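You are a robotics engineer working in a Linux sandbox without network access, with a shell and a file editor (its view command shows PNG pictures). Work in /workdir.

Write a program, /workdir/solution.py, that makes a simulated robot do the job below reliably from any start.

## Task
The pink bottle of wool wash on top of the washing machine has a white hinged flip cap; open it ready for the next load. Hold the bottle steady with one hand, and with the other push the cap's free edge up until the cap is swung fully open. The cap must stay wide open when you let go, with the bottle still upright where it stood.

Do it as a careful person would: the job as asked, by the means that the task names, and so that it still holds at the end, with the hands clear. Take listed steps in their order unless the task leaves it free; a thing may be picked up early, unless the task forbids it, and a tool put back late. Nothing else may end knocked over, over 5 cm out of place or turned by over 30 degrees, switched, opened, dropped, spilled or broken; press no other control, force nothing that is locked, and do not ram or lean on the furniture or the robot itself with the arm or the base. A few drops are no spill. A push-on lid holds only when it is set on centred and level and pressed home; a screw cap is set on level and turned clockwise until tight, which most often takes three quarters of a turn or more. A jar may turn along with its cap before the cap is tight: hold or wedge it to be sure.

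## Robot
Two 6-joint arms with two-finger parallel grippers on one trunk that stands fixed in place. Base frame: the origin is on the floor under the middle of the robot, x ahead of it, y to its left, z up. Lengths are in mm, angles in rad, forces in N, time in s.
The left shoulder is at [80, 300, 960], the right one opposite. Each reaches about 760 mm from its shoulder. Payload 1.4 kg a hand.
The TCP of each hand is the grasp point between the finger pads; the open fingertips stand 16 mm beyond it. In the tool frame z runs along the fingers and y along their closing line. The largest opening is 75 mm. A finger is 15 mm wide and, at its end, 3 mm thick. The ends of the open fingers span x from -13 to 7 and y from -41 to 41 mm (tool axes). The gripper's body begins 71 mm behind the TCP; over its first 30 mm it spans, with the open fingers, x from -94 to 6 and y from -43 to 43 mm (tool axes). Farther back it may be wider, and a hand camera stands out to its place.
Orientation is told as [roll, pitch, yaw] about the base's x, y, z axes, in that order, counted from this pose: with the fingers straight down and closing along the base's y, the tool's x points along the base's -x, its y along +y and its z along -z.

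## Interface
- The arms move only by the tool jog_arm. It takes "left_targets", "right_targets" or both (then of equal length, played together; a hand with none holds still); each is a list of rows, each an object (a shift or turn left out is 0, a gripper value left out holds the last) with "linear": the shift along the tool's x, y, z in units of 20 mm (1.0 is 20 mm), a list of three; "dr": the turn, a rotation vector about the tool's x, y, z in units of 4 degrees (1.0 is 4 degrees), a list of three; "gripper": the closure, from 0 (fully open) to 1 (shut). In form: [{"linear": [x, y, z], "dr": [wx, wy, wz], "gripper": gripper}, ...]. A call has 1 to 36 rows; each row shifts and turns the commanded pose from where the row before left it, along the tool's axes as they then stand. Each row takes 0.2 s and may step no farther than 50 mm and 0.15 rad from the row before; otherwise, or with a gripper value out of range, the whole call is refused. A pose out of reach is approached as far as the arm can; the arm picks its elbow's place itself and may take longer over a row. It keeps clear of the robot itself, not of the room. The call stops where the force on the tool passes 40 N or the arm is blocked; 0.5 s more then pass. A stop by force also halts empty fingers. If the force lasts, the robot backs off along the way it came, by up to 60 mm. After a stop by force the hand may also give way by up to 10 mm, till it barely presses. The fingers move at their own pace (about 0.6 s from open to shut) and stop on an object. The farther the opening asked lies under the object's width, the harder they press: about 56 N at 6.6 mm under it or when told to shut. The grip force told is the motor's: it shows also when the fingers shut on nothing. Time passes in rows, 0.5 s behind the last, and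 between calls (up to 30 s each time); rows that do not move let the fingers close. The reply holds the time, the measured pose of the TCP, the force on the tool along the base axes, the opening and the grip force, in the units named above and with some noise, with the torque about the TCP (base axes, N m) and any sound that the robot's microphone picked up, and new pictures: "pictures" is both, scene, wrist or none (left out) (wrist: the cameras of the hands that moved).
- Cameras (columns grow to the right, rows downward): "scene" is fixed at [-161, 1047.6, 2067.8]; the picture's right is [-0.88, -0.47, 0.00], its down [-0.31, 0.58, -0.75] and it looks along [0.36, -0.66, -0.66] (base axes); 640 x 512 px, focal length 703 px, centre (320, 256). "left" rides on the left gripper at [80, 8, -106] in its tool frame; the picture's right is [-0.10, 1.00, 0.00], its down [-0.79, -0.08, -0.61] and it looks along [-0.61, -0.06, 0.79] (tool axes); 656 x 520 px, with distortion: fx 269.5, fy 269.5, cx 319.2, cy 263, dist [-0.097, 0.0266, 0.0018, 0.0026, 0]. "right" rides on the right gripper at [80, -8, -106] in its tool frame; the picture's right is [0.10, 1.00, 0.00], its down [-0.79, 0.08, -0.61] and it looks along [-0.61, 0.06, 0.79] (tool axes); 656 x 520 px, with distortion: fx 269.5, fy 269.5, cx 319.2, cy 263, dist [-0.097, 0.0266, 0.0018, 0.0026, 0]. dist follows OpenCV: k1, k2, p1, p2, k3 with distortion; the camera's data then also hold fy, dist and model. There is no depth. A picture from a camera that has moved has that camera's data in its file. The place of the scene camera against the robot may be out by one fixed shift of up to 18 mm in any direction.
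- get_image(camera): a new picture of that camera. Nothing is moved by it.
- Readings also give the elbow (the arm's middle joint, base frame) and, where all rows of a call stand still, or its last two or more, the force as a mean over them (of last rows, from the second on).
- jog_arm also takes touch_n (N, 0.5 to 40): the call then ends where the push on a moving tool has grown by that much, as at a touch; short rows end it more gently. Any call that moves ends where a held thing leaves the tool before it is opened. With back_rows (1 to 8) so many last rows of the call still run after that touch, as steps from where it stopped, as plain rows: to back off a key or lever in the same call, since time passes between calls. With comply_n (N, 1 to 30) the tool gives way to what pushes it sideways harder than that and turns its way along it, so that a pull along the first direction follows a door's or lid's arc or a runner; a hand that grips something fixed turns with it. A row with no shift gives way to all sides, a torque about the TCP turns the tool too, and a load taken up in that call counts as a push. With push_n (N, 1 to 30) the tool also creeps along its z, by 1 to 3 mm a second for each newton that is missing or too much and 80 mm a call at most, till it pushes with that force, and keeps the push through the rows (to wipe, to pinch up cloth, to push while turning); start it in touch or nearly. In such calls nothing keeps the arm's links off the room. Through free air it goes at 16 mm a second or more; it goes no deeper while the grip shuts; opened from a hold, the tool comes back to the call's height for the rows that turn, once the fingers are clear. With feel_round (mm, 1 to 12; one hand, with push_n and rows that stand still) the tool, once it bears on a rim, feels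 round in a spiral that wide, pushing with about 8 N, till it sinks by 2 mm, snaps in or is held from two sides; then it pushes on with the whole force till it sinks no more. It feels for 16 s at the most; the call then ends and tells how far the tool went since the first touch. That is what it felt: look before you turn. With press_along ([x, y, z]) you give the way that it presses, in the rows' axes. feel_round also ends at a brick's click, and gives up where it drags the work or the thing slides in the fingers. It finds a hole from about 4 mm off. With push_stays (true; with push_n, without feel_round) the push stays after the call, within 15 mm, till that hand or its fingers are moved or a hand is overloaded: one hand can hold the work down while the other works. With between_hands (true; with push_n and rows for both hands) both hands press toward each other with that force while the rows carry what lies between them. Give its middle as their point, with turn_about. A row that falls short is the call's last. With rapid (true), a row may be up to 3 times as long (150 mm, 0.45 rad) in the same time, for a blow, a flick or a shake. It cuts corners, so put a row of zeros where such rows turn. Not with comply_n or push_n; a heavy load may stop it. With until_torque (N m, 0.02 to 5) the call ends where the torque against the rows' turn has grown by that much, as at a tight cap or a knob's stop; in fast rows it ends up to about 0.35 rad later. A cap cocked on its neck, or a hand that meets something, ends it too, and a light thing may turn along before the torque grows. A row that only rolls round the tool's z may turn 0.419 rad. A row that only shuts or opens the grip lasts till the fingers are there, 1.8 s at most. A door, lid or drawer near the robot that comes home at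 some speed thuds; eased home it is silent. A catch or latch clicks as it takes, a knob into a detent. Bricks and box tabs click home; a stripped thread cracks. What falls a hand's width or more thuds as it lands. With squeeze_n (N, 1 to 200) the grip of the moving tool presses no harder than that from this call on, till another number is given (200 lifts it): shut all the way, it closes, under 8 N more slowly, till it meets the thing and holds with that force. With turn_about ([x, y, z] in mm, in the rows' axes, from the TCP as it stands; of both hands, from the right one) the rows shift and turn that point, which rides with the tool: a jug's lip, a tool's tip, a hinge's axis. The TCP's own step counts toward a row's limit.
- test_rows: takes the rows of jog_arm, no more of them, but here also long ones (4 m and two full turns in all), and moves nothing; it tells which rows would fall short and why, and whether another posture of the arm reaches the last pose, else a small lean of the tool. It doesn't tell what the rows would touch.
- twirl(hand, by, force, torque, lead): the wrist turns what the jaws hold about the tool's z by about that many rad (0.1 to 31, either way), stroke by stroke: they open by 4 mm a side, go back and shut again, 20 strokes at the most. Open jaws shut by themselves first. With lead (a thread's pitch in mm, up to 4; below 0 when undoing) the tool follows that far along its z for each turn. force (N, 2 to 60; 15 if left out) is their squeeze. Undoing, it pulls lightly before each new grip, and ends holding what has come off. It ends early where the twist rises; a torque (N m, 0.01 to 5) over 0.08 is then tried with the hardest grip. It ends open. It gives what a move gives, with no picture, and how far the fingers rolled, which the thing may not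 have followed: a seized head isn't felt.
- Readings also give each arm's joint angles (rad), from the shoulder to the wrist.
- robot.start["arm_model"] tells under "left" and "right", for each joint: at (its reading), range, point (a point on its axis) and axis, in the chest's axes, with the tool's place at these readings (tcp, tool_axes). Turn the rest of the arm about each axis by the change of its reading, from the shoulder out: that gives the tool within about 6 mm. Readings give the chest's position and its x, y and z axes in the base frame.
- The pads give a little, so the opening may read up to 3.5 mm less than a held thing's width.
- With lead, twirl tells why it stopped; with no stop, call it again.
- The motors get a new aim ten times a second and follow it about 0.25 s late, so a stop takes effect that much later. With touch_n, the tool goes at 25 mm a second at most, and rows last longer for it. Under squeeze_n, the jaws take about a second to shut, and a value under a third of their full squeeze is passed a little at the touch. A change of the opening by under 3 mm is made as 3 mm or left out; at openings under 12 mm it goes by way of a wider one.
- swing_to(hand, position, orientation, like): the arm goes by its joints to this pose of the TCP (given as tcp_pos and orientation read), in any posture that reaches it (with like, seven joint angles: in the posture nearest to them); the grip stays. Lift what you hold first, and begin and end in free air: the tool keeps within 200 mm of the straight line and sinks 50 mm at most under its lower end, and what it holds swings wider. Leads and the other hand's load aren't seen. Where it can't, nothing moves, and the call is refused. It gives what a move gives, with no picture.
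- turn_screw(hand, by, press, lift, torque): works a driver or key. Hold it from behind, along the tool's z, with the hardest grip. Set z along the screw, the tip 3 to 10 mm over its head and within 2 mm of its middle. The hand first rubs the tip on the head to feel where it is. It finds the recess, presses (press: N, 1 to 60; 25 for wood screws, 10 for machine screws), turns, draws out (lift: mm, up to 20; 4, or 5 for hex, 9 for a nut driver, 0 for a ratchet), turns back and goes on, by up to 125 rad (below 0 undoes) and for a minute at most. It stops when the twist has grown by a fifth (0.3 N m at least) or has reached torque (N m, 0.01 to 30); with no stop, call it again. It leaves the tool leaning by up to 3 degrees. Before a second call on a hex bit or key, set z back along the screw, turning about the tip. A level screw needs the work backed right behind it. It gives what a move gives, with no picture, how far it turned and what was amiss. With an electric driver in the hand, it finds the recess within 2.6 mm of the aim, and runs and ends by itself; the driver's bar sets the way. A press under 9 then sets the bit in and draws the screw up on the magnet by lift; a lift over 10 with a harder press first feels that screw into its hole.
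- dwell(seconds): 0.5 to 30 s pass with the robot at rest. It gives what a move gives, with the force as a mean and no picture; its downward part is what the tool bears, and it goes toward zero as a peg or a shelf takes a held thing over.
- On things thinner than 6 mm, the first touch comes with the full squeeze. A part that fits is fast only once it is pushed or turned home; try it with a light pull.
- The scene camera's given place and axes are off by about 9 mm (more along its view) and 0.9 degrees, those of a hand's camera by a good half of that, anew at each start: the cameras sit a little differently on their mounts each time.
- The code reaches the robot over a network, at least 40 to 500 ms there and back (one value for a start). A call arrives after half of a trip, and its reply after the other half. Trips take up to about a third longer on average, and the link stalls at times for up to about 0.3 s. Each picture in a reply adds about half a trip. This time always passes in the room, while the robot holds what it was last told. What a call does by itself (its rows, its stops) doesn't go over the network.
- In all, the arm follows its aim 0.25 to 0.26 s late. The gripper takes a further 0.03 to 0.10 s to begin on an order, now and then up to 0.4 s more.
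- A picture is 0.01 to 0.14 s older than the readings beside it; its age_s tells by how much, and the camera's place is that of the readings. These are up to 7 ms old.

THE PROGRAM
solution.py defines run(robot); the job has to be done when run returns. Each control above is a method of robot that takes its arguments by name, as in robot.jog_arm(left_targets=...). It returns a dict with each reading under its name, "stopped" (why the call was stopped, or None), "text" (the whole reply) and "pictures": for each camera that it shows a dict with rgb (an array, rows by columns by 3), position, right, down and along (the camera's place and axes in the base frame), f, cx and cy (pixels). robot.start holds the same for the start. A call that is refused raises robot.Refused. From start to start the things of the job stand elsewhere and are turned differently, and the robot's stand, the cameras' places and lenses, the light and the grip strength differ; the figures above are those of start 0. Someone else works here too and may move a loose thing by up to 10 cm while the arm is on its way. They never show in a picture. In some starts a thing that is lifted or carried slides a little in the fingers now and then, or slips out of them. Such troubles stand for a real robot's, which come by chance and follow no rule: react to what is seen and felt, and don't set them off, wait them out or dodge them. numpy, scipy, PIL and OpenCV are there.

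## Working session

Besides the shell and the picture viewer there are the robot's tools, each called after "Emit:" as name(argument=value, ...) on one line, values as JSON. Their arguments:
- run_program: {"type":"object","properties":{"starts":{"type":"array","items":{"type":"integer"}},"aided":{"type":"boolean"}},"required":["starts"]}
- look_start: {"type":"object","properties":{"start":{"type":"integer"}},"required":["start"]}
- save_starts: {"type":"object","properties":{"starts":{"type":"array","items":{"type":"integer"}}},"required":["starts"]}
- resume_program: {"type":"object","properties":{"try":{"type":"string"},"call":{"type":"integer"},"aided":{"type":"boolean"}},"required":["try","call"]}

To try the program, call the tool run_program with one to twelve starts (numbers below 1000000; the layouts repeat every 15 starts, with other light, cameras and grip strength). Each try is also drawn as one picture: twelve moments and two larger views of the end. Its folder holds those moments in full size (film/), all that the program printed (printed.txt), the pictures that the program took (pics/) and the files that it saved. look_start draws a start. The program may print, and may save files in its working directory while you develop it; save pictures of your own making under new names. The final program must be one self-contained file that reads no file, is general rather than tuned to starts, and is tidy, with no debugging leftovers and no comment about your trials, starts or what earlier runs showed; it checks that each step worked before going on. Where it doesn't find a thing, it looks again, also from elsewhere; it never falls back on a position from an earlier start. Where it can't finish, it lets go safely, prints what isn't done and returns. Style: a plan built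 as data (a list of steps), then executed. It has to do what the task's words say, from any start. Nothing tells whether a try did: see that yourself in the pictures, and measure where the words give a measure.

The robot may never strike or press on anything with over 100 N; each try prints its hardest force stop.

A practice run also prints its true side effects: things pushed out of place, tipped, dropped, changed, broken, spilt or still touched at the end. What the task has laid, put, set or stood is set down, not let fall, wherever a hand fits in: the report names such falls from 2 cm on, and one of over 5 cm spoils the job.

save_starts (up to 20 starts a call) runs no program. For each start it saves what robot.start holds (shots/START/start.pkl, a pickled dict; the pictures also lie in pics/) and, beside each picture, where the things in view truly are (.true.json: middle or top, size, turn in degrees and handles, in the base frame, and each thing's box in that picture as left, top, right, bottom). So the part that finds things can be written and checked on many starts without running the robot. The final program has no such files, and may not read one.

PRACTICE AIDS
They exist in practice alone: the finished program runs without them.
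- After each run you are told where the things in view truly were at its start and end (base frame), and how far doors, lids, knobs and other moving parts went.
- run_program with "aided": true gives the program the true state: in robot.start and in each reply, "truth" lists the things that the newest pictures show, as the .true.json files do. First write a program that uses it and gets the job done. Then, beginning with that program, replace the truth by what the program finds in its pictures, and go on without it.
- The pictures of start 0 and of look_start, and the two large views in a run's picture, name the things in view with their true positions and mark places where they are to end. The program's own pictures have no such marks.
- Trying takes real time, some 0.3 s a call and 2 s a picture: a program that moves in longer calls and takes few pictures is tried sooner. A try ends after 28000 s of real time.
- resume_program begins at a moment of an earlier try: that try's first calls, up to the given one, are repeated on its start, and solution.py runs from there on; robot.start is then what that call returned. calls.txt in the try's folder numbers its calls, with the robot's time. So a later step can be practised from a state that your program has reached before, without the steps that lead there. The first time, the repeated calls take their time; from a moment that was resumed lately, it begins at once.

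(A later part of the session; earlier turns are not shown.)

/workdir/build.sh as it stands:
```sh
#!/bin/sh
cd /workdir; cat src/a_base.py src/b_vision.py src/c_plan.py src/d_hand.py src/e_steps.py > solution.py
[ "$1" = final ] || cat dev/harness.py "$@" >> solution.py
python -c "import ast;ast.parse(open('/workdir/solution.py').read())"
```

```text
truly, at the start (base frame, mm): wool wash bottle middle [591.0, -23.0, 927.0], turned -152.0 degrees; wool wash flip cap middle [591.0, -23.0, 1007.0], turned to -0.0 degrees (shut 0.0, open 130.0); detergent tablet middle [430.0, -270.0, 858.0], turned 80.0 degrees; detergent tablet middle [510.0, -260.0, 858.0], turned 105.0 degrees; washing machine start button middle [344.0, -295.0, 760.0], slid to -0.0 (shut 0.0, open 2.0); tumble dryer start button middle [324.0, 345.0, 760.0], slid to -0.0 (shut 0.0, open 2.0); washing machine power button middle [344.0, -190.0, 760.0], slid to -0.0 (shut 0.0, open 2.0); tumble dryer power button middle [324.0, 450.0, 760.0], slid to -0.0 (shut 0.0, open 2.0); washing machine soap drawer middle [427.0, 146.0, 770.0], slid to 0.0 (shut 0.0, open 200.0); laundry token middle [620.0, -270.0, 852.0], turned 120.0 degrees; washing machine program dial middle [336.0, -35.0, 776.0], turned to 0.0 degrees (shut 0.0, open 315.0); tumble dryer program dial middle [316.0, 605.0, 776.0], turned to 0.0 degrees (shut 0.0, open 315.0); token tin lid middle [748.0, -250.0, 888.0], turned to -0.0 degrees (shut 0.0, open 100.0); token tin middle [750.0, -250.0, 867.0], turned -95.0 degrees; laundry basket middle [580.0, 600.0, 985.0], turned -90.0 degrees
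truly, at the end (base frame, mm): wool wash bottle middle [591.0, -23.0, 927.0], turned -152.0 degrees; wool wash flip cap middle [604.0, -48.0, 1015.0], turned to 130.0 degrees (shut 0.0, open 130.0); detergent tablet middle [430.0, -270.0, 858.0], turned 80.0 degrees; washing machine start button middle [344.0, -295.0, 760.0], slid to -0.0 (shut 0.0, open 2.0); detergent tablet middle [510.0, -260.0, 858.0], turned 105.0 degrees; washing machine power button middle [344.0, -190.0, 760.0], slid to -0.0 (shut 0.0, open 2.0); tumble dryer start button middle [324.0, 345.0, 760.0], slid to -0.0 (shut 0.0, open 2.0); washing machine soap drawer middle [427.0, 146.0, 770.0], slid to 0.0 (shut 0.0, open 200.0); washing machine program dial middle [336.0, -35.0, 776.0], turned to 0.0 degrees (shut 0.0, open 315.0); laundry token middle [620.0, -270.0, 852.0], turned 120.0 degrees
truly, parts that move: wool wash flip cap turns from 0 (shut) to 130 (open) degrees: -0 at the start, -0 to 130 on the way, 130 at the end; washing machine start button slides from 0 (shut) to 2 (open) mm: -0 at the start, -0 to -0 on the way, -0 at the end; tumble dryer start button slides from 0 (shut) to 2 (open) mm: -0 at the start, -0 to -0 on the way, -0 at the end; washing machine power button slides from 0 (shut) to 2 (open) mm: -0 at the start, -0 to -0 on the way, -0 at the end; tumble dryer power button slides from 0 (shut) to 2 (open) mm: -0 at the start, -0 to -0 on the way, -0 at the end; washing machine soap drawer slides from 0 (shut) to 200 (open) mm: 0 at the start, 0 to 0 on the way, 0 at the end; washing machine program dial turns from 0 (shut) to 315 (open) degrees: 0 at the start, 0 to 0 on the way, 0 at the end; tumble dryer program dial turns from 0 (shut) to 315 (open) degrees: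 0 at the start, 0 to 0 on the way, 0 at the end
The cap is wide open and the bottle stands upright.

start 77770: the program ran to its end; ended at 198 s after 143 calls; force stops 0; side effects: none; picture: runs/042_start77770/film.png
truly, at the start (base frame, mm): wool wash bottle middle [614.0, 119.0, 927.0], turned -23.0 degrees; wool wash flip cap middle [614.0, 119.0, 1007.0], turned to -0.0 degrees (shut 0.0, open 130.0); detergent tablet middle [480.0, -220.0, 858.0], turned 80.0 degrees; washing machine start button middle [394.0, -245.0, 760.0], slid to -0.0 (shut 0.0, open 2.0); tumble dryer start button middle [374.0, 395.0, 760.0], slid to -0.0 (shut 0.0, open 2.0); washing machine soap drawer middle [477.0, 196.0, 770.0], slid to 0.0 (shut 0.0, open 200.0); detergent tablet middle [560.0, -210.0, 858.0], turned 105.0 degrees; washing machine power button middle [394.0, -140.0, 760.0], slid to -0.0 (shut 0.0, open 2.0); tumble dryer power button middle [374.0, 500.0, 760.0], slid to -0.0 (shut 0.0, open 2.0); laundry token middle [670.0, -220.0, 852.0], turned 120.0 degrees; washing machine program dial middle [386.0, 15.0, 776.0], turned to 0.0 degrees (shut 0.0, open 315.0); token tin lid middle [798.0, -200.0, 888.0], turned to -0.0 degrees (shut 0.0, open 100.0); token tin middle [800.0, -200.0, 867.0], turned -95.0 degrees; laundry basket middle [630.0, 650.0, 985.0], turned -90.0 degrees
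truly, at the end (base frame, mm): wool wash bottle middle [613.0, 119.0, 927.0], turned -24.0 degrees; wool wash flip cap middle [624.0, 145.0, 1016.0], turned to 130.0 degrees (shut 0.0, open 130.0); detergent tablet middle [480.0, -220.0, 858.0], turned 80.0 degrees; washing machine start button middle [394.0, -245.0, 760.0], slid to -0.0 (shut 0.0, open 2.0); washing machine power button middle [394.0, -140.0, 760.0], slid to -0.0 (shut 0.0, open 2.0); tumble dryer start button middle [374.0, 395.0, 760.0], slid to -0.0 (shut 0.0, open 2.0); detergent tablet middle [560.0, -210.0, 858.0], turned 105.0 degrees; washing machine soap drawer middle [477.0, 196.0, 770.0], slid to 0.0 (shut 0.0, open 200.0); washing machine program dial middle [386.0, 15.0, 776.0], turned to 0.0 degrees (shut 0.0, open 315.0); laundry token middle [670.0, -220.0, 852.0], turned 120.0 degrees
truly, parts that move: wool wash flip cap turns from 0 (shut) to 130 (open) degrees: -0 at the start, -0 to 130 on the way, 130 at the end; washing machine start button slides from 0 (shut) to 2 (open) mm: -0 at the start, -0 to -0 on the way, -0 at the end; tumble dryer start button slides from 0 (shut) to 2 (open) mm: -0 at the start, -0 to -0 on the way, -0 at the end; washing machine soap drawer slides from 0 (shut) to 200 (open) mm: 0 at the start, 0 to 0 on the way, 0 at the end; washing machine power button slides from 0 (shut) to 2 (open) mm: -0 at the start, -0 to -0 on the way, -0 at the end; tumble dryer power button slides from 0 (shut) to 2 (open) mm: -0 at the start, -0 to -0 on the way, -0 at the end; washing machine program dial turns from 0 (shut) to 315 (open) degrees: 0 at the start, 0 to 0 on the way, 0 at the end; token tin lid turns from 0 (shut) to 100 (open) degrees: -0 at the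 start, -0 to -0 on the way, -0 at the end
The cap is wide open and the bottle stands upright.

start 123459: the program ran to its end; ended at 180 s after 109 calls; force stops 0; side effects: none; picture: runs/042_start123459/film.png
truly, at the start (base frame, mm): wool wash bottle middle [585.0, -73.0, 927.0], turned -116.0 degrees; wool wash flip cap middle [585.0, -73.0, 1007.0], turned to -0.0 degrees (shut 0.0, open 130.0); detergent tablet middle [480.0, -320.0, 858.0], turned 80.0 degrees; washing machine start button middle [394.0, -345.0, 760.0], slid to -0.0 (shut 0.0, open 2.0); washing machine power button middle [394.0, -240.0, 760.0], slid to -0.0 (shut 0.0, open 2.0); tumble dryer start button middle [374.0, 295.0, 760.0], slid to -0.0 (shut 0.0, open 2.0); detergent tablet middle [560.0, -310.0, 858.0], turned 105.0 degrees; tumble dryer power button middle [374.0, 400.0, 760.0], slid to -0.0 (shut 0.0, open 2.0); washing machine program dial middle [386.0, -85.0, 776.0], turned to 0.0 degrees (shut 0.0, open 315.0); laundry token middle [670.0, -320.0, 852.0], turned 120.0 degrees; tumble dryer program dial middle [366.0, 555.0, 776.0], turned to 0.0 degrees (shut 0.0, open 315.0); washing machine soap drawer middle [477.0, 96.0, 770.0], slid to 0.0 (shut 0.0, open 200.0); token tin lid middle [798.0, -300.0, 888.0], turned to -0.0 degrees (shut 0.0, open 100.0); token tin middle [800.0, -300.0, 867.0], turned -95.0 degrees; laundry basket middle [630.0, 550.0, 985.0], turned -90.0 degrees
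truly, at the end (base frame, mm): wool wash bottle middle [587.0, -75.0, 927.0], turned -114.0 degrees; wool wash flip cap middle [612.0, -86.0, 1015.0], turned to 130.0 degrees (shut 0.0, open 130.0); detergent tablet middle [480.0, -320.0, 858.0], turned 80.0 degrees; washing machine power button middle [394.0, -240.0, 760.0], slid to -0.0 (shut 0.0, open 2.0); tumble dryer start button middle [374.0, 295.0, 760.0], slid to -0.0 (shut 0.0, open 2.0); washing machine start button middle [394.0, -345.0, 760.0], slid to -0.0 (shut 0.0, open 2.0); washing machine program dial middle [386.0, -85.0, 776.0], turned to 0.0 degrees (shut 0.0, open 315.0); tumble dryer power button middle [374.0, 400.0, 760.0], slid to -0.0 (shut 0.0, open 2.0); detergent tablet middle [560.0, -310.0, 858.0], turned 105.0 degrees; washing machine soap drawer middle [477.0, 96.0, 770.0], slid to 0.0 (shut 0.0, open 200.0); laundry token middle [670.0, -320.0, 852.0], turned 120.0 degrees
truly, parts that move: wool wash flip cap turns from 0 (shut) to 130 (open) degrees: -0 at the start, -0 to 130 on the way, 130 at the end; washing machine start button slides from 0 (shut) to 2 (open) mm: -0 at the start, -0 to -0 on the way, -0 at the end; washing machine power button slides from 0 (shut) to 2 (open) mm: -0 at the start, -0 to -0 on the way, -0 at the end; tumble dryer start button slides from 0 (shut) to 2 (open) mm: -0 at the start, -0 to -0 on the way, -0 at the end; tumble dryer power button slides from 0 (shut) to 2 (open) mm: -0 at the start, -0 to -0 on the way, -0 at the end; washing machine program dial turns from 0 (shut) to 315 (open) degrees: 0 at the start, 0 to 0 on the way, 0 at the end; tumble dryer program dial turns from 0 (shut) to 315 (open) degrees: 0 at the start, 0 to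 0 on the way, 0 at the end; washing machine soap drawer slides from 0 (shut) to 200 (open) mm: 0 at the start, 0 to 0 on the way, 0 at the end
The cap is wide open and the bottle stands upright.

start 500003: the program ran to its end; ended at 151 s after 100 calls; force stops 0; side effects: none; picture: runs/042_start500003/film.png
truly, at the start (base frame, mm): wool wash bottle middle [433.0, 116.0, 927.0], turned 80.0 degrees; wool wash flip cap middle [433.0, 116.0, 1007.0], turned to -0.0 degrees (shut 0.0, open 130.0); detergent tablet middle [480.0, -220.0, 858.0], turned 80.0 degrees; washing machine start button middle [394.0, -245.0, 760.0], slid to -0.0 (shut 0.0, open 2.0); tumble dryer start button middle [374.0, 395.0, 760.0], slid to -0.0 (shut 0.0, open 2.0); washing machine soap drawer middle [477.0, 196.0, 770.0], slid to 0.0 (shut 0.0, open 200.0); detergent tablet middle [560.0, -210.0, 858.0], turned 105.0 degrees; washing machine power button middle [394.0, -140.0, 760.0], slid to -0.0 (shut 0.0, open 2.0); tumble dryer power button middle [374.0, 500.0, 760.0], slid to -0.0 (shut 0.0, open 2.0); laundry token middle [670.0, -220.0, 852.0], turned 120.0 degrees; washing machine program dial middle [386.0, 15.0, 776.0], turned to 0.0 degrees (shut 0.0, open 315.0); tumble dryer program dial middle [366.0, 655.0, 776.0], turned to 0.0 degrees (shut 0.0, open 315.0); token tin lid middle [798.0, -200.0, 888.0], turned to -0.0 degrees (shut 0.0, open 100.0); token tin middle [800.0, -200.0, 867.0], turned -95.0 degrees; laundry basket middle [630.0, 650.0, 985.0], turned -90.0 degrees
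truly, at the end (base frame, mm): wool wash bottle middle [438.0, 112.0, 927.0], turned 80.0 degrees; wool wash flip cap middle [410.0, 117.0, 1015.0], turned to 130.0 degrees (shut 0.0, open 130.0); detergent tablet middle [480.0, -220.0, 858.0], turned 80.0 degrees; washing machine start button middle [394.0, -245.0, 760.0], slid to -0.0 (shut 0.0, open 2.0); washing machine power button middle [394.0, -140.0, 760.0], slid to -0.0 (shut 0.0, open 2.0); detergent tablet middle [560.0, -210.0, 858.0], turned 105.0 degrees; washing machine soap drawer middle [477.0, 196.0, 770.0], slid to 0.0 (shut 0.0, open 200.0); washing machine program dial middle [386.0, 15.0, 776.0], turned to 0.0 degrees (shut 0.0, open 315.0); laundry token middle [670.0, -220.0, 852.0], turned 120.0 degrees
truly, parts that move: wool wash flip cap turns from 0 (shut) to 130 (open) degrees: -0 at the start, -0 to 130 on the way, 130 at the end; washing machine start button slides from 0 (shut) to 2 (open) mm: -0 at the start, -0 to -0 on the way, -0 at the end; tumble dryer start button slides from 0 (shut) to 2 (open) mm: -0 at the start, -0 to -0 on the way, -0 at the end; washing machine soap drawer slides from 0 (shut) to 200 (open) mm: 0 at the start, 0 to 0 on the way, 0 at the end; washing machine power button slides from 0 (shut) to 2 (open) mm: -0 at the start, -0 to -0 on the way, -0 at the end; tumble dryer power button slides from 0 (shut) to 2 (open) mm: -0 at the start, -0 to -0 on the way, -0 at the end; washing machine program dial turns from 0 (shut) to 315 (open) degrees: 0 at the start, 0 to 0 on the way, 0 at the end; tumble dryer program dial turns from 0 (shut) to 315 (open) degrees: 0 at the start, 0 to 0 on the way, 0 at the end
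The cap is wide open and the bottle stands upright.

start 999999: the program ran to its end; ended at 183 s after 120 calls; force stops 0; side effects: none; picture: runs/042_start999999/film.png
truly, at the start (base frame, mm): wool wash bottle middle [585.0, -73.0, 927.0], turned -116.0 degrees; wool wash flip cap middle [585.0, -73.0, 1007.0], turned to -0.0 degrees (shut 0.0, open 130.0); detergent tablet middle [480.0, -320.0, 858.0], turned 80.0 degrees; washing machine start button middle [394.0, -345.0, 760.0], slid to -0.0 (shut 0.0, open 2.0); washing machine power button middle [394.0, -240.0, 760.0], slid to -0.0 (shut 0.0, open 2.0); tumble dryer start button middle [374.0, 295.0, 760.0], slid to -0.0 (shut 0.0, open 2.0); detergent tablet middle [560.0, -310.0, 858.0], turned 105.0 degrees; tumble dryer power button middle [374.0, 400.0, 760.0], slid to -0.0 (shut 0.0, open 2.0); washing machine program dial middle [386.0, -85.0, 776.0], turned to 0.0 degrees (shut 0.0, open 315.0); laundry token middle [670.0, -320.0, 852.0], turned 120.0 degrees; tumble dryer program dial middle [366.0, 555.0, 776.0], turned to 0.0 degrees (shut 0.0, open 315.0); washing machine soap drawer middle [477.0, 96.0, 770.0], slid to 0.0 (shut 0.0, open 200.0); token tin lid middle [798.0, -300.0, 888.0], turned to -0.0 degrees (shut 0.0, open 100.0); token tin middle [800.0, -300.0, 867.0], turned -95.0 degrees; laundry basket middle [630.0, 550.0, 985.0], turned -90.0 degrees
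truly, at the end (base frame, mm): wool wash bottle middle [584.0, -73.0, 927.0], turned -115.0 degrees; wool wash flip cap middle [609.0, -85.0, 1015.0], turned to 130.0 degrees (shut 0.0, open 130.0); detergent tablet middle [480.0, -320.0, 858.0], turned 80.0 degrees; tumble dryer start button middle [374.0, 295.0, 760.0], slid to -0.0 (shut 0.0, open 2.0); washing machine power button middle [394.0, -240.0, 760.0], slid to -0.0 (shut 0.0, open 2.0); washing machine start button middle [394.0, -345.0, 760.0], slid to -0.0 (shut 0.0, open 2.0); washing machine program dial middle [386.0, -85.0, 776.0], turned to 0.0 degrees (shut 0.0, open 315.0); tumble dryer power button middle [374.0, 400.0, 760.0], slid to -0.0 (shut 0.0, open 2.0); detergent tablet middle [560.0, -310.0, 858.0], turned 105.0 degrees; washing machine soap drawer middle [477.0, 96.0, 770.0], slid to 0.0 (shut 0.0, open 200.0); tumble dryer program dial middle [366.0, 555.0, 776.0], turned to 0.0 degrees (shut 0.0, open 315.0); laundry token middle [670.0, -320.0, 852.0], turned 120.0 degrees
truly, parts that move: wool wash flip cap turns from 0 (shut) to 130 (open) degrees: -0 at the start, -0 to 130 on the way, 130 at the end; washing machine start button slides from 0 (shut) to 2 (open) mm: -0 at the start, -0 to -0 on the way, -0 at the end; washing machine power button slides from 0 (shut) to 2 (open) mm: -0 at the start, -0 to -0 on the way, -0 at the end; tumble dryer start button slides from 0 (shut) to 2 (open) mm: -0 at the start, -0 to -0 on the way, -0 at the end; tumble dryer power button slides from 0 (shut) to 2 (open) mm: -0 at the start, -0 to -0 on the way, -0 at the end; washing machine program dial turns from 0 (shut) to 315 (open) degrees: 0 at the start, 0 to 0 on the way, 0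 at the end; tumble dryer program dial turns from 0 (shut) to 315 (open) degrees: 0 at the start, 0 to 0 on the way, 0 at the end; washing machine soap drawer slides from 0 (shut) to 200 (open) mm: 0 at the start, 0 to 0 on the way, 0 at the end
The cap is wide open and the bottle stands upright.
```

```bash
cd /workdir && python dev/sum.py '042*' | sed -E 's/<s[0-9]+ (above|before) d([0-9]|1[0-9]) 0.9[0-9]*> //g'; grep -h settle runs/04[02]*/trace.txt | python -c "
import sys,re,numpy as np
d=[np.linalg.norm([float(v) for v in re.search(r'\[(.*?)\]',l)[1].split()]) for l in sys.stdin]; print('settle',len(d),np.percentile(d,[50,90,99,100]).round(1))"
./build.sh final; cp solution.py dev/final_v1.py; grep -nE 'open\(|pickle|truth|print\(|import |trial|start [0-9]|earlier|debug' solution.py; grep -n '#' solution.py | grep -v -- '------' | cut -c1-130
```

```text
042_start165 [(left,310,7),(right,100,5)] [LID 0.0] [sq left 50.1 55.4] [sq right 30.8 55.5] [LID 42.5] [LID 130.0] [letgo] [LID 130.0]
042_start174 [(left,310,7),(right,100,5)] [LID 0.0] [sq left 50.2 58.0] [sq right 30.9 57.5] [LID 45.0] [LID 130.0] [letgo] [LID 130.0]
042_start178 [(left,0,7),(right,120,29)] [LID 0.0] [sq left 58.5 60.1] [sq right 30.8 60.5] [LID 42.5] [LID 130.0] [letgo] [LID 130.0]
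042_start179 [(left,0,7),(right,120,53)] [LID 0.0] [sq left 58.7 53.0] [sq right 31.0 53.1] [LID 45.0] [LID 130.0] [letgo] [LID 127.5]
042_start2004 [(left,310,7),(right,100,5)] [LID 0.0] [sq left 50.0 57.6] [sq right 30.7 58.6] [LID 42.5] [LID 130.0] [letgo] [LID 130.0]
042_start3013 [(left,0,7),(right,120,29)] [LID 0.0] [sq left 58.5 60.7] [sq right 30.9 60.8] [LID 37.5] [LID 130.0] [letgo] [LID 127.5]
042_start40017 [(right,80,7),(left,300,17)] [LID 0.0] [sq right 43.7 58.1] [sq left 30.7 57.8] [LID 42.5] [LID 130.0] [letgo] [LID 130.0]
042_start51238 [(left,0,7),(right,120,29)] [LID 0.0] [sq left 58.9 59.9] [sq right 30.8 59.9] [LID 40.0] [LID 127.5] [letgo] [LID 130.0]
042_start77770 [(right,10,7),(left,260,41)] [LID 0.0] [sq right 57.8 59.8] [sq left 30.8 59.7] [LID 40.0] [LID 130.0] [letgo] [LID 130.0]
042_start123459 [(left,310,7),(right,100,5)] [LID 0.0] [sq left 49.9 58.1] [sq right 30.8 58.6] [LID 45.0] [LID 130.0] [letgo] [LID 130.0]
042_start500003 [(right,290,7),(left,110,53)] [LID 2.5] [sq right 45.2 51.1] [sq left 31.0 51.5] [LID 50.0] [LID 130.0] [letgo] [LID 130.0]
042_start999999 [(left,310,7),(right,100,5)] [LID 0.0] [sq left 50.0 57.7] [sq right 30.8 57.9] [LID 45.0] [LID 130.0] [letgo] [LID 130.0]
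settle 621 [1.6 2.9 4.  4.6]
11:from collections import Counter, namedtuple
12:from contextlib import suppress
13:from itertools import cycle, islice, product
15:import cv2
16:import numpy as np
17:from numpy.linalg import inv, norm
18:from scipy.ndimage import map_coordinates
19:from scipy.optimize import least_squares, lsq_linear
20:from scipy.spatial.distance import cdist
21:from scipy.spatial.transform import Rotation
891:def push_wide_open(job, effort):
911:def swing_lid_open(job):
998:            print("The cap is wide open and the bottle stands upright.")
1001:            print(f"Could not {name}: {trouble}.")
1005:    print(f"Not done: {name}. The cap is known to be open by {job.lid_angle:.0f} degrees.")
27:# The machine and the bottle.
35:UNLATCHED, LIFTED, OPEN_ENOUGH, WIDE_OPEN = 25.0, 42.0, 122.0, 130.0  # the lid's angle, degrees
37:# The hands and arms. The third joint reading is a dummy.
45:JOINT_GIVE = 1 / np.array([80, 80, np.inf, 80, 20, 10, 10]) / 1000  # rad per N mm
443:# A hand comes at the bottle from an azimuth with its fingers dipped by pitch, both in degrees.
444:# The azimuth and the place of its shoulder are in the bottle's frame.
733:# Where the hands look from: ahead, to the side, height (mm), turn inward and dip (degrees).
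737:# How far a sighting may be out when the next is made: mm along x, y, z and rad about them.
741:HOLD_SQUEEZE, HOLD_DOWN, LID_SQUEEZE = 60, 23, 60  # N
742:MOST_LEAN, MOST_PULL = 8, 20  # degrees, mm
885:    # A sighting holds only for the posture it was made in, and the hand now turns back.
966:# Each step: what it does, the function that does and checks it, and that function's arguments.
```

Emit:
run_program(starts=[6000,6001,6002,6003,6004,6005,6006,6007,6008,6009,6010,6011], aided=false)

```text
start 6000: the program ran to its end; ended at 167 s after 125 calls; force stops 0; side effects: none; picture: runs/043_start6000/film.png
truly, at the start (base frame, mm): wool wash bottle middle [605.0, -130.0, 927.0], turned -116.0 degrees; wool wash flip cap middle [605.0, -130.0, 1007.0], turned to -0.0 degrees (shut 0.0, open 130.0); detergent tablet middle [430.0, -270.0, 858.0], turned 80.0 degrees; detergent tablet middle [510.0, -260.0, 858.0], turned 105.0 degrees; tumble dryer start button middle [324.0, 345.0, 760.0], slid to -0.0 (shut 0.0, open 2.0); washing machine start button middle [344.0, -295.0, 760.0], slid to -0.0 (shut 0.0, open 2.0); washing machine power button middle [344.0, -190.0, 760.0], slid to -0.0 (shut 0.0, open 2.0); tumble dryer power button middle [324.0, 450.0, 760.0], slid to -0.0 (shut 0.0, open 2.0); laundry token middle [620.0, -270.0, 852.0], turned 120.0 degrees; washing machine soap drawer middle [427.0, 146.0, 770.0], slid to 0.0 (shut 0.0, open 200.0); washing machine program dial middle [336.0, -35.0, 776.0], turned to 0.0 degrees (shut 0.0, open 315.0); tumble dryer program dial middle [316.0, 605.0, 776.0], turned to 0.0 degrees (shut 0.0, open 315.0); token tin lid middle [748.0, -250.0, 888.0], turned to -0.0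 degrees (shut 0.0, open 100.0); token tin middle [750.0, -250.0, 867.0], turned -95.0 degrees; laundry basket middle [580.0, 600.0, 985.0], turned -90.0 degrees
truly, at the end (base frame, mm): wool wash bottle middle [608.0, -132.0, 927.0], turned -114.0 degrees; wool wash flip cap middle [634.0, -144.0, 1015.0], turned to 130.0 degrees (shut 0.0, open 130.0); detergent tablet middle [430.0, -270.0, 858.0], turned 80.0 degrees; washing machine start button middle [344.0, -295.0, 760.0], slid to -0.0 (shut 0.0, open 2.0); detergent tablet middle [510.0, -260.0, 858.0], turned 105.0 degrees; washing machine power button middle [344.0, -190.0, 760.0], slid to -0.0 (shut 0.0, open 2.0); washing machine soap drawer middle [427.0, 146.0, 770.0], slid to 0.0 (shut 0.0, open 200.0); washing machine program dial middle [336.0, -35.0, 776.0], turned to 0.0 degrees (shut 0.0, open 315.0); laundry token middle [620.0, -270.0, 852.0], turned 120.0 degrees; tumble dryer program dial middle [316.0, 605.0, 776.0], turned to 0.0 degrees (shut 0.0, open 315.0)
truly, parts that move: wool wash flip cap turns from 0 (shut) to 130 (open) degrees: -0 at the start, -0 to 130 on the way, 130 at the end; tumble dryer start button slides from 0 (shut) to 2 (open) mm: -0 at the start, -0 to -0 on the way, -0 at the end; washing machine start button slides from 0 (shut) to 2 (open) mm: -0 at the start, -0 to -0 on the way, -0 at the end; washing machine power button slides from 0 (shut) to 2 (open) mm: -0 at the start, -0 to -0 on the way, -0 at the end; tumble dryer power button slides from 0 (shut) to 2 (open) mm: -0 at the start, -0 to -0 on the way, -0 at the end; washing machine soap drawer slides from 0 (shut) to 200 (open) mm: 0 at the start, 0 to 0 on the way, 0 at the end; washing machine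 program dial turns from 0 (shut) to 315 (open) degrees: 0 at the start, 0 to 0 on the way, 0 at the end; tumble dryer program dial turns from 0 (shut) to 315 (open) degrees: 0 at the start, 0 to 0 on the way, 0 at the end
The cap is wide open and the bottle stands upright.

start 6001: the program ran to its end; ended at 137 s after 102 calls; force stops 0; side effects: none; picture: runs/043_start6001/film.png
truly, at the start (base frame, mm): wool wash bottle middle [450.0, -133.0, 927.0], turned 157.0 degrees; wool wash flip cap middle [450.0, -133.0, 1007.0], turned to -0.0 degrees (shut 0.0, open 130.0); detergent tablet middle [480.0, -270.0, 858.0], turned 80.0 degrees; washing machine start button middle [394.0, -295.0, 760.0], slid to -0.0 (shut 0.0, open 2.0); tumble dryer start button middle [374.0, 345.0, 760.0], slid to -0.0 (shut 0.0, open 2.0); washing machine power button middle [394.0, -190.0, 760.0], slid to -0.0 (shut 0.0, open 2.0); detergent tablet middle [560.0, -260.0, 858.0], turned 105.0 degrees; tumble dryer power button middle [374.0, 450.0, 760.0], slid to -0.0 (shut 0.0, open 2.0); washing machine soap drawer middle [477.0, 146.0, 770.0], slid to 0.0 (shut 0.0, open 200.0); laundry token middle [670.0, -270.0, 852.0], turned 120.0 degrees; washing machine program dial middle [386.0, -35.0, 776.0], turned to 0.0 degrees (shut 0.0, open 315.0); tumble dryer program dial middle [366.0, 605.0, 776.0], turned to 0.0 degrees (shut 0.0, open 315.0); token tin lid middle [798.0, -250.0, 888.0], turned to -0.0 degrees (shut 0.0, open 100.0); token tin middle [800.0, -250.0, 867.0], turned -95.0 degrees
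truly, at the end (base frame, mm): wool wash bottle middle [451.0, -132.0, 927.0], turned 156.0 degrees; wool wash flip cap middle [440.0, -158.0, 1016.0], turned to 130.0 degrees (shut 0.0, open 130.0); detergent tablet middle [480.0, -270.0, 858.0], turned 80.0 degrees; washing machine start button middle [394.0, -295.0, 760.0], slid to -0.0 (shut 0.0, open 2.0); washing machine power button middle [394.0, -190.0, 760.0], slid to -0.0 (shut 0.0, open 2.0); tumble dryer start button middle [374.0, 345.0, 760.0], slid to -0.0 (shut 0.0, open 2.0); detergent tablet middle [560.0, -260.0, 858.0], turned 105.0 degrees; washing machine soap drawer middle [477.0, 146.0, 770.0], slid to 0.0 (shut 0.0, open 200.0); washing machine program dial middle [386.0, -35.0, 776.0], turned to 0.0 degrees (shut 0.0, open 315.0); laundry token middle [670.0, -270.0, 852.0], turned 120.0 degrees
truly, parts that move: wool wash flip cap turns from 0 (shut) to 130 (open) degrees: -0 at the start, -0 to 130 on the way, 130 at the end; washing machine start button slides from 0 (shut) to 2 (open) mm: -0 at the start, -0 to -0 on the way, -0 at the end; tumble dryer start button slides from 0 (shut) to 2 (open) mm: -0 at the start, -0 to -0 on the way, -0 at the end; washing machine power button slides from 0 (shut) to 2 (open) mm: -0 at the start, -0 to -0 on the way, -0 at the end; tumble dryer power button slides from 0 (shut) to 2 (open) mm: -0 at the start, -0 to -0 on the way, -0 at the end; washing machine soap drawer slides from 0 (shut) to 200 (open) mm: 0 at the start, 0 to 0 on the way, 0 at the end; washing machine program dial turns from 0 (shut) to 315 (open) degrees: 0 at the start, 0 to 0 on the way, 0 at the end; tumble dryer program dial turns from 0 (shut) to 315 (open) degrees: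 0 at the start, 0 to 0 on the way, 0 at the end
The cap is wide open and the bottle stands upright.

start 6002: the program ran to its end; ended at 130 s after 98 calls; force stops 0; side effects: none; picture: runs/043_start6002/film.png
truly, at the start (base frame, mm): wool wash bottle middle [454.0, -35.0, 927.0], turned -152.0 degrees; wool wash flip cap middle [454.0, -35.0, 1007.0], turned to -0.0 degrees (shut 0.0, open 130.0); detergent tablet middle [480.0, -320.0, 858.0], turned 80.0 degrees; washing machine start button middle [394.0, -345.0, 760.0], slid to -0.0 (shut 0.0, open 2.0); washing machine power button middle [394.0, -240.0, 760.0], slid to -0.0 (shut 0.0, open 2.0); tumble dryer start button middle [374.0, 295.0, 760.0], slid to -0.0 (shut 0.0, open 2.0); detergent tablet middle [560.0, -310.0, 858.0], turned 105.0 degrees; tumble dryer power button middle [374.0, 400.0, 760.0], slid to -0.0 (shut 0.0, open 2.0); washing machine program dial middle [386.0, -85.0, 776.0], turned to 0.0 degrees (shut 0.0, open 315.0); laundry token middle [670.0, -320.0, 852.0], turned 120.0 degrees; tumble dryer program dial middle [366.0, 555.0, 776.0], turned to 0.0 degrees (shut 0.0, open 315.0); washing machine soap drawer middle [477.0, 96.0, 770.0], slid to 0.0 (shut 0.0, open 200.0); token tin lid middle [798.0, -300.0, 888.0], turned to -0.0 degrees (shut 0.0, open 100.0); token tin middle [800.0, -300.0, 867.0], turned -95.0 degrees; laundry basket middle [630.0, 550.0, 985.0], turned -90.0 degrees
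truly, at the end (base frame, mm): wool wash bottle middle [458.0, -31.0, 927.0], turned -149.0 degrees; wool wash flip cap middle [473.0, -55.0, 1015.0], turned to 130.0 degrees (shut 0.0, open 130.0); detergent tablet middle [480.0, -320.0, 858.0], turned 80.0 degrees; tumble dryer start button middle [374.0, 295.0, 760.0], slid to -0.0 (shut 0.0, open 2.0); washing machine power button middle [394.0, -240.0, 760.0], slid to -0.0 (shut 0.0, open 2.0); washing machine start button middle [394.0, -345.0, 760.0], slid to -0.0 (shut 0.0, open 2.0); washing machine program dial middle [386.0, -85.0, 776.0], turned to 0.0 degrees (shut 0.0, open 315.0); detergent tablet middle [560.0, -310.0, 858.0], turned 105.0 degrees; washing machine soap drawer middle [477.0, 96.0, 770.0], slid to 0.0 (shut 0.0, open 200.0); laundry token middle [670.0, -320.0, 852.0], turned 120.0 degrees
truly, parts that move: wool wash flip cap turns from 0 (shut) to 130 (open) degrees: -0 at the start, -0 to 130 on the way, 130 at the end; washing machine start button slides from 0 (shut) to 2 (open) mm: -0 at the start, -0 to -0 on the way, -0 at the end; washing machine power button slides from 0 (shut) to 2 (open) mm: -0 at the start, -0 to -0 on the way, -0 at the end; tumble dryer start button slides from 0 (shut) to 2 (open) mm: -0 at the start, -0 to -0 on the way, -0 at the end; tumble dryer power button slides from 0 (shut) to 2 (open) mm: -0 at the start, -0 to -0 on the way, -0 at the end; washing machine program dial turns from 0 (shut) to 315 (open) degrees: 0 at the start, 0 to 0 on the way, 0 at the end; tumble dryer program dial turns from 0 (shut) to 315 (open) degrees: 0 at the start, 0 to 0 on the way, 0 at the end; washing machine soap drawer slides from 0 (shut) to 200 (open)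 mm: 0 at the start, 0 to 0 on the way, 0 at the end
The cap is wide open and the bottle stands upright.

start 6003: the program ran to its end; ended at 168 s after 130 calls; force stops 0; side effects: none; picture: runs/043_start6003/film.png
truly, at the start (base frame, mm): wool wash bottle middle [595.0, 47.0, 927.0], turned 23.0 degrees; wool wash flip cap middle [595.0, 47.0, 1007.0], turned to -0.0 degrees (shut 0.0, open 130.0); detergent tablet middle [480.0, -320.0, 858.0], turned 80.0 degrees; washing machine start button middle [394.0, -345.0, 760.0], slid to -0.0 (shut 0.0, open 2.0); washing machine power button middle [394.0, -240.0, 760.0], slid to -0.0 (shut 0.0, open 2.0); tumble dryer start button middle [374.0, 295.0, 760.0], slid to -0.0 (shut 0.0, open 2.0); detergent tablet middle [560.0, -310.0, 858.0], turned 105.0 degrees; tumble dryer power button middle [374.0, 400.0, 760.0], slid to -0.0 (shut 0.0, open 2.0); washing machine program dial middle [386.0, -85.0, 776.0], turned to 0.0 degrees (shut 0.0, open 315.0); laundry token middle [670.0, -320.0, 852.0], turned 120.0 degrees; tumble dryer program dial middle [366.0, 555.0, 776.0], turned to 0.0 degrees (shut 0.0, open 315.0); washing machine soap drawer middle [477.0, 96.0, 770.0], slid to 0.0 (shut 0.0, open 200.0); token tin lid middle [798.0, -300.0, 888.0], turned to -0.0 degrees (shut 0.0, open 100.0); token tin middle [800.0, -300.0, 867.0], turned -95.0 degrees; laundry basket middle [630.0, 550.0, 985.0], turned -90.0 degrees
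truly, at the end (base frame, mm): wool wash bottle middle [594.0, 46.0, 927.0], turned 24.0 degrees; wool wash flip cap middle [583.0, 72.0, 1015.0], turned to 130.0 degrees (shut 0.0, open 130.0); detergent tablet middle [480.0, -320.0, 858.0], turned 80.0 degrees; tumble dryer start button middle [374.0, 295.0, 760.0], slid to -0.0 (shut 0.0, open 2.0); washing machine power button middle [394.0, -240.0, 760.0], slid to -0.0 (shut 0.0, open 2.0); washing machine start button middle [394.0, -345.0, 760.0], slid to -0.0 (shut 0.0, open 2.0); washing machine program dial middle [386.0, -85.0, 776.0], turned to 0.0 degrees (shut 0.0, open 315.0); tumble dryer power button middle [374.0, 400.0, 760.0], slid to -0.0 (shut 0.0, open 2.0); detergent tablet middle [560.0, -310.0, 858.0], turned 105.0 degrees; washing machine soap drawer middle [477.0, 96.0, 770.0], slid to 0.0 (shut 0.0, open 200.0); laundry token middle [670.0, -320.0, 852.0], turned 120.0 degrees
truly, parts that move: wool wash flip cap turns from 0 (shut) to 130 (open) degrees: -0 at the start, -0 to 130 on the way, 130 at the end; washing machine start button slides from 0 (shut) to 2 (open) mm: -0 at the start, -0 to -0 on the way, -0 at the end; washing machine power button slides from 0 (shut) to 2 (open) mm: -0 at the start, -0 to -0 on the way, -0 at the end; tumble dryer start button slides from 0 (shut) to 2 (open) mm: -0 at the start, -0 to -0 on the way, -0 at the end; tumble dryer power button slides from 0 (shut) to 2 (open) mm: -0 at the start, -0 to -0 on the way, -0 at the end; washing machine program dial turns from 0 (shut) to 315 (open) degrees: 0 at the start, 0 to 0 on the way, 0 at the end; tumble dryer program dial turns from 0 (shut) to 315 (open) degrees: 0 at the start, 0 to 0 on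 the way, 0 at the end; washing machine soap drawer slides from 0 (shut) to 200 (open) mm: 0 at the start, 0 to 0 on the way, 0 at the end
The cap is wide open and the bottle stands upright.

start 6004: the program ran to its end; ended at 163 s after 120 calls; force stops 0; side effects: none; picture: runs/043_start6004/film.png
truly, at the start (base frame, mm): wool wash bottle middle [536.0, -68.0, 927.0], turned 162.0 degrees; wool wash flip cap middle [536.0, -68.0, 1007.0], turned to -0.0 degrees (shut 0.0, open 130.0); detergent tablet middle [480.0, -270.0, 858.0], turned 80.0 degrees; washing machine start button middle [394.0, -295.0, 760.0], slid to -0.0 (shut 0.0, open 2.0); tumble dryer start button middle [374.0, 345.0, 760.0], slid to -0.0 (shut 0.0, open 2.0); washing machine power button middle [394.0, -190.0, 760.0], slid to -0.0 (shut 0.0, open 2.0); detergent tablet middle [560.0, -260.0, 858.0], turned 105.0 degrees; tumble dryer power button middle [374.0, 450.0, 760.0], slid to -0.0 (shut 0.0, open 2.0); washing machine soap drawer middle [477.0, 146.0, 770.0], slid to 0.0 (shut 0.0, open 200.0); laundry token middle [670.0, -270.0, 852.0], turned 120.0 degrees; washing machine program dial middle [386.0, -35.0, 776.0], turned to 0.0 degrees (shut 0.0, open 315.0); tumble dryer program dial middle [366.0, 605.0, 776.0], turned to 0.0 degrees (shut 0.0, open 315.0); token tin lid middle [798.0, -250.0, 888.0], turned to -0.0 degrees (shut 0.0, open 100.0); token tin middle [800.0, -250.0, 867.0], turned -95.0 degrees
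truly, at the end (base frame, mm): wool wash bottle middle [542.0, -67.0, 927.0], turned 163.0 degrees; wool wash flip cap middle [534.0, -94.0, 1015.0], turned to 130.0 degrees (shut 0.0, open 130.0); detergent tablet middle [480.0, -270.0, 858.0], turned 80.0 degrees; washing machine start button middle [394.0, -295.0, 760.0], slid to -0.0 (shut 0.0, open 2.0); washing machine power button middle [394.0, -190.0, 760.0], slid to -0.0 (shut 0.0, open 2.0); detergent tablet middle [560.0, -260.0, 858.0], turned 105.0 degrees; washing machine soap drawer middle [477.0, 146.0, 770.0], slid to 0.0 (shut 0.0, open 200.0); washing machine program dial middle [386.0, -35.0, 776.0], turned to 0.0 degrees (shut 0.0, open 315.0); laundry token middle [670.0, -270.0, 852.0], turned 120.0 degrees
truly, parts that move: wool wash flip cap turns from 0 (shut) to 130 (open) degrees: -0 at the start, -0 to 130 on the way, 130 at the end; washing machine start button slides from 0 (shut) to 2 (open) mm: -0 at the start, -0 to -0 on the way, -0 at the end; tumble dryer start button slides from 0 (shut) to 2 (open) mm: -0 at the start, -0 to -0 on the way, -0 at the end; washing machine power button slides from 0 (shut) to 2 (open) mm: -0 at the start, -0 to -0 on the way, -0 at the end; tumble dryer power button slides from 0 (shut) to 2 (open) mm: -0 at the start, -0 to -0 on the way, -0 at the end; washing machine soap drawer slides from 0 (shut) to 200 (open) mm: 0 at the start, 0 to 0 on the way, 0 at the end; washing machine program dial turns from 0 (shut) to 315 (open) degrees: 0 at the start, 0 to 0 on the way, 0 at the end; tumble dryer program dial turns from 0 (shut) to 315 (open) degrees: 0 at the start, 0 to 0 on the way, 0 at the end
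The cap is wide open and the bottle stands upright.

start 6005: the program ran to its end; ended at 167 s after 131 calls; force stops 0; side effects: none; picture: runs/043_start6005/film.png
truly, at the start (base frame, mm): wool wash bottle middle [500.0, -103.0, 927.0], turned 144.0 degrees; wool wash flip cap middle [500.0, -103.0, 1007.0], turned to -0.0 degrees (shut 0.0, open 130.0); washing machine start button middle [444.0, -295.0, 760.0], slid to -0.0 (shut 0.0, open 2.0); tumble dryer start button middle [424.0, 345.0, 760.0], slid to -0.0 (shut 0.0, open 2.0); detergent tablet middle [530.0, -270.0, 858.0], turned 80.0 degrees; washing machine power button middle [444.0, -190.0, 760.0], slid to -0.0 (shut 0.0, open 2.0); tumble dryer power button middle [424.0, 450.0, 760.0], slid to -0.0 (shut 0.0, open 2.0); detergent tablet middle [610.0, -260.0, 858.0], turned 105.0 degrees; washing machine soap drawer middle [527.0, 146.0, 770.0], slid to 0.0 (shut 0.0, open 200.0); washing machine program dial middle [436.0, -35.0, 776.0], turned to 0.0 degrees (shut 0.0, open 315.0); tumble dryer program dial middle [416.0, 605.0, 776.0], turned to 0.0 degrees (shut 0.0, open 315.0); laundry token middle [720.0, -270.0, 852.0], turned 120.0 degrees; laundry basket middle [680.0, 600.0, 985.0], turned -90.0 degrees
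truly, at the end (base frame, mm): wool wash bottle middle [500.0, -102.0, 927.0], turned 143.0 degrees; wool wash flip cap middle [483.0, -125.0, 1015.0], turned to 130.0 degrees (shut 0.0, open 130.0); detergent tablet middle [530.0, -270.0, 858.0], turned 80.0 degrees; washing machine start button middle [444.0, -295.0, 760.0], slid to -0.0 (shut 0.0, open 2.0); washing machine power button middle [444.0, -190.0, 760.0], slid to -0.0 (shut 0.0, open 2.0); tumble dryer start button middle [424.0, 345.0, 760.0], slid to -0.0 (shut 0.0, open 2.0); washing machine program dial middle [436.0, -35.0, 776.0], turned to 0.0 degrees (shut 0.0, open 315.0); detergent tablet middle [610.0, -260.0, 858.0], turned 105.0 degrees; washing machine soap drawer middle [527.0, 146.0, 770.0], slid to 0.0 (shut 0.0, open 200.0)
truly, parts that move: wool wash flip cap turns from 0 (shut) to 130 (open) degrees: -0 at the start, -0 to 130 on the way, 130 at the end; washing machine start button slides from 0 (shut) to 2 (open) mm: -0 at the start, -0 to -0 on the way, -0 at the end; tumble dryer start button slides from 0 (shut) to 2 (open) mm: -0 at the start, -0 to -0 on the way, -0 at the end; washing machine power button slides from 0 (shut) to 2 (open) mm: -0 at the start, -0 to -0 on the way, -0 at the end; tumble dryer power button slides from 0 (shut) to 2 (open) mm: -0 at the start, -0 to -0 on the way, -0 at the end; washing machine soap drawer slides from 0 (shut) to 200 (open) mm: 0 at the start, 0 to 0 on the way, 0 at the end; washing machine program dial turns from 0 (shut) to 315 (open) degrees: 0 at the start, 0 to 0 on the way, 0 at the end; tumble dryer program dial turns from 0 (shut) to 315 (open) degrees: 0 at the start, 0 to 0 on the way, 0 at the end
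The cap is wide open and the bottle stands upright.

start 6006: the program ran to its end; ended at 161 s after 114 calls; force stops 0; side effects: none; picture: runs/043_start6006/film.png
truly, at the start (base frame, mm): wool wash bottle middle [479.0, 18.0, 927.0], turned -168.0 degrees; wool wash flip cap middle [479.0, 18.0, 1007.0], turned to -0.0 degrees (shut 0.0, open 130.0); detergent tablet middle [480.0, -270.0, 858.0], turned 80.0 degrees; washing machine start button middle [394.0, -295.0, 760.0], slid to -0.0 (shut 0.0, open 2.0); tumble dryer start button middle [374.0, 345.0, 760.0], slid to -0.0 (shut 0.0, open 2.0); washing machine power button middle [394.0, -190.0, 760.0], slid to -0.0 (shut 0.0, open 2.0); detergent tablet middle [560.0, -260.0, 858.0], turned 105.0 degrees; tumble dryer power button middle [374.0, 450.0, 760.0], slid to -0.0 (shut 0.0, open 2.0); washing machine soap drawer middle [477.0, 146.0, 770.0], slid to 0.0 (shut 0.0, open 200.0); laundry token middle [670.0, -270.0, 852.0], turned 120.0 degrees; washing machine program dial middle [386.0, -35.0, 776.0], turned to 0.0 degrees (shut 0.0, open 315.0); tumble dryer program dial middle [366.0, 605.0, 776.0], turned to 0.0 degrees (shut 0.0, open 315.0); token tin lid middle [798.0, -250.0, 888.0], turned to -0.0 degrees (shut 0.0, open 100.0); token tin middle [800.0, -250.0, 867.0], turned -95.0 degrees
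truly, at the end (base frame, mm): wool wash bottle middle [486.0, 22.0, 927.0], turned -166.0 degrees; wool wash flip cap middle [493.0, -6.0, 1015.0], turned to 130.0 degrees (shut 0.0, open 130.0); detergent tablet middle [480.0, -270.0, 858.0], turned 80.0 degrees; washing machine start button middle [394.0, -295.0, 760.0], slid to -0.0 (shut 0.0, open 2.0); washing machine power button middle [394.0, -190.0, 760.0], slid to -0.0 (shut 0.0, open 2.0); tumble dryer start button middle [374.0, 345.0, 760.0], slid to -0.0 (shut 0.0, open 2.0); detergent tablet middle [560.0, -260.0, 858.0], turned 105.0 degrees; washing machine soap drawer middle [477.0, 146.0, 770.0], slid to 0.0 (shut 0.0, open 200.0); washing machine program dial middle [386.0, -35.0, 776.0], turned to 0.0 degrees (shut 0.0, open 315.0); laundry token middle [670.0, -270.0, 852.0], turned 120.0 degrees
truly, parts that move: wool wash flip cap turns from 0 (shut) to 130 (open) degrees: -0 at the start, -0 to 130 on the way, 130 at the end; washing machine start button slides from 0 (shut) to 2 (open) mm: -0 at the start, -0 to -0 on the way, -0 at the end; tumble dryer start button slides from 0 (shut) to 2 (open) mm: -0 at the start, -0 to -0 on the way, -0 at the end; washing machine power button slides from 0 (shut) to 2 (open) mm: -0 at the start, -0 to -0 on the way, -0 at the end; tumble dryer power button slides from 0 (shut) to 2 (open) mm: -0 at the start, -0 to -0 on the way, -0 at the end; washing machine soap drawer slides from 0 (shut) to 200 (open) mm: 0 at the start, 0 to 0 on the way, 0 at the end; washing machine program dial turns from 0 (shut) to 315 (open) degrees: 0 at the start, 0 to 0 on the way, 0 at the end; tumble dryer program dial turns from 0 (shut) to 315 (open) degrees: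 0 at the start, 0 to 0 on the way, 0 at the end
The cap is wide open and the bottle stands upright.

start 6007: the program ran to its end; ended at 159 s after 127 calls; force stops 0; side effects: none; picture: runs/043_start6007/film.png
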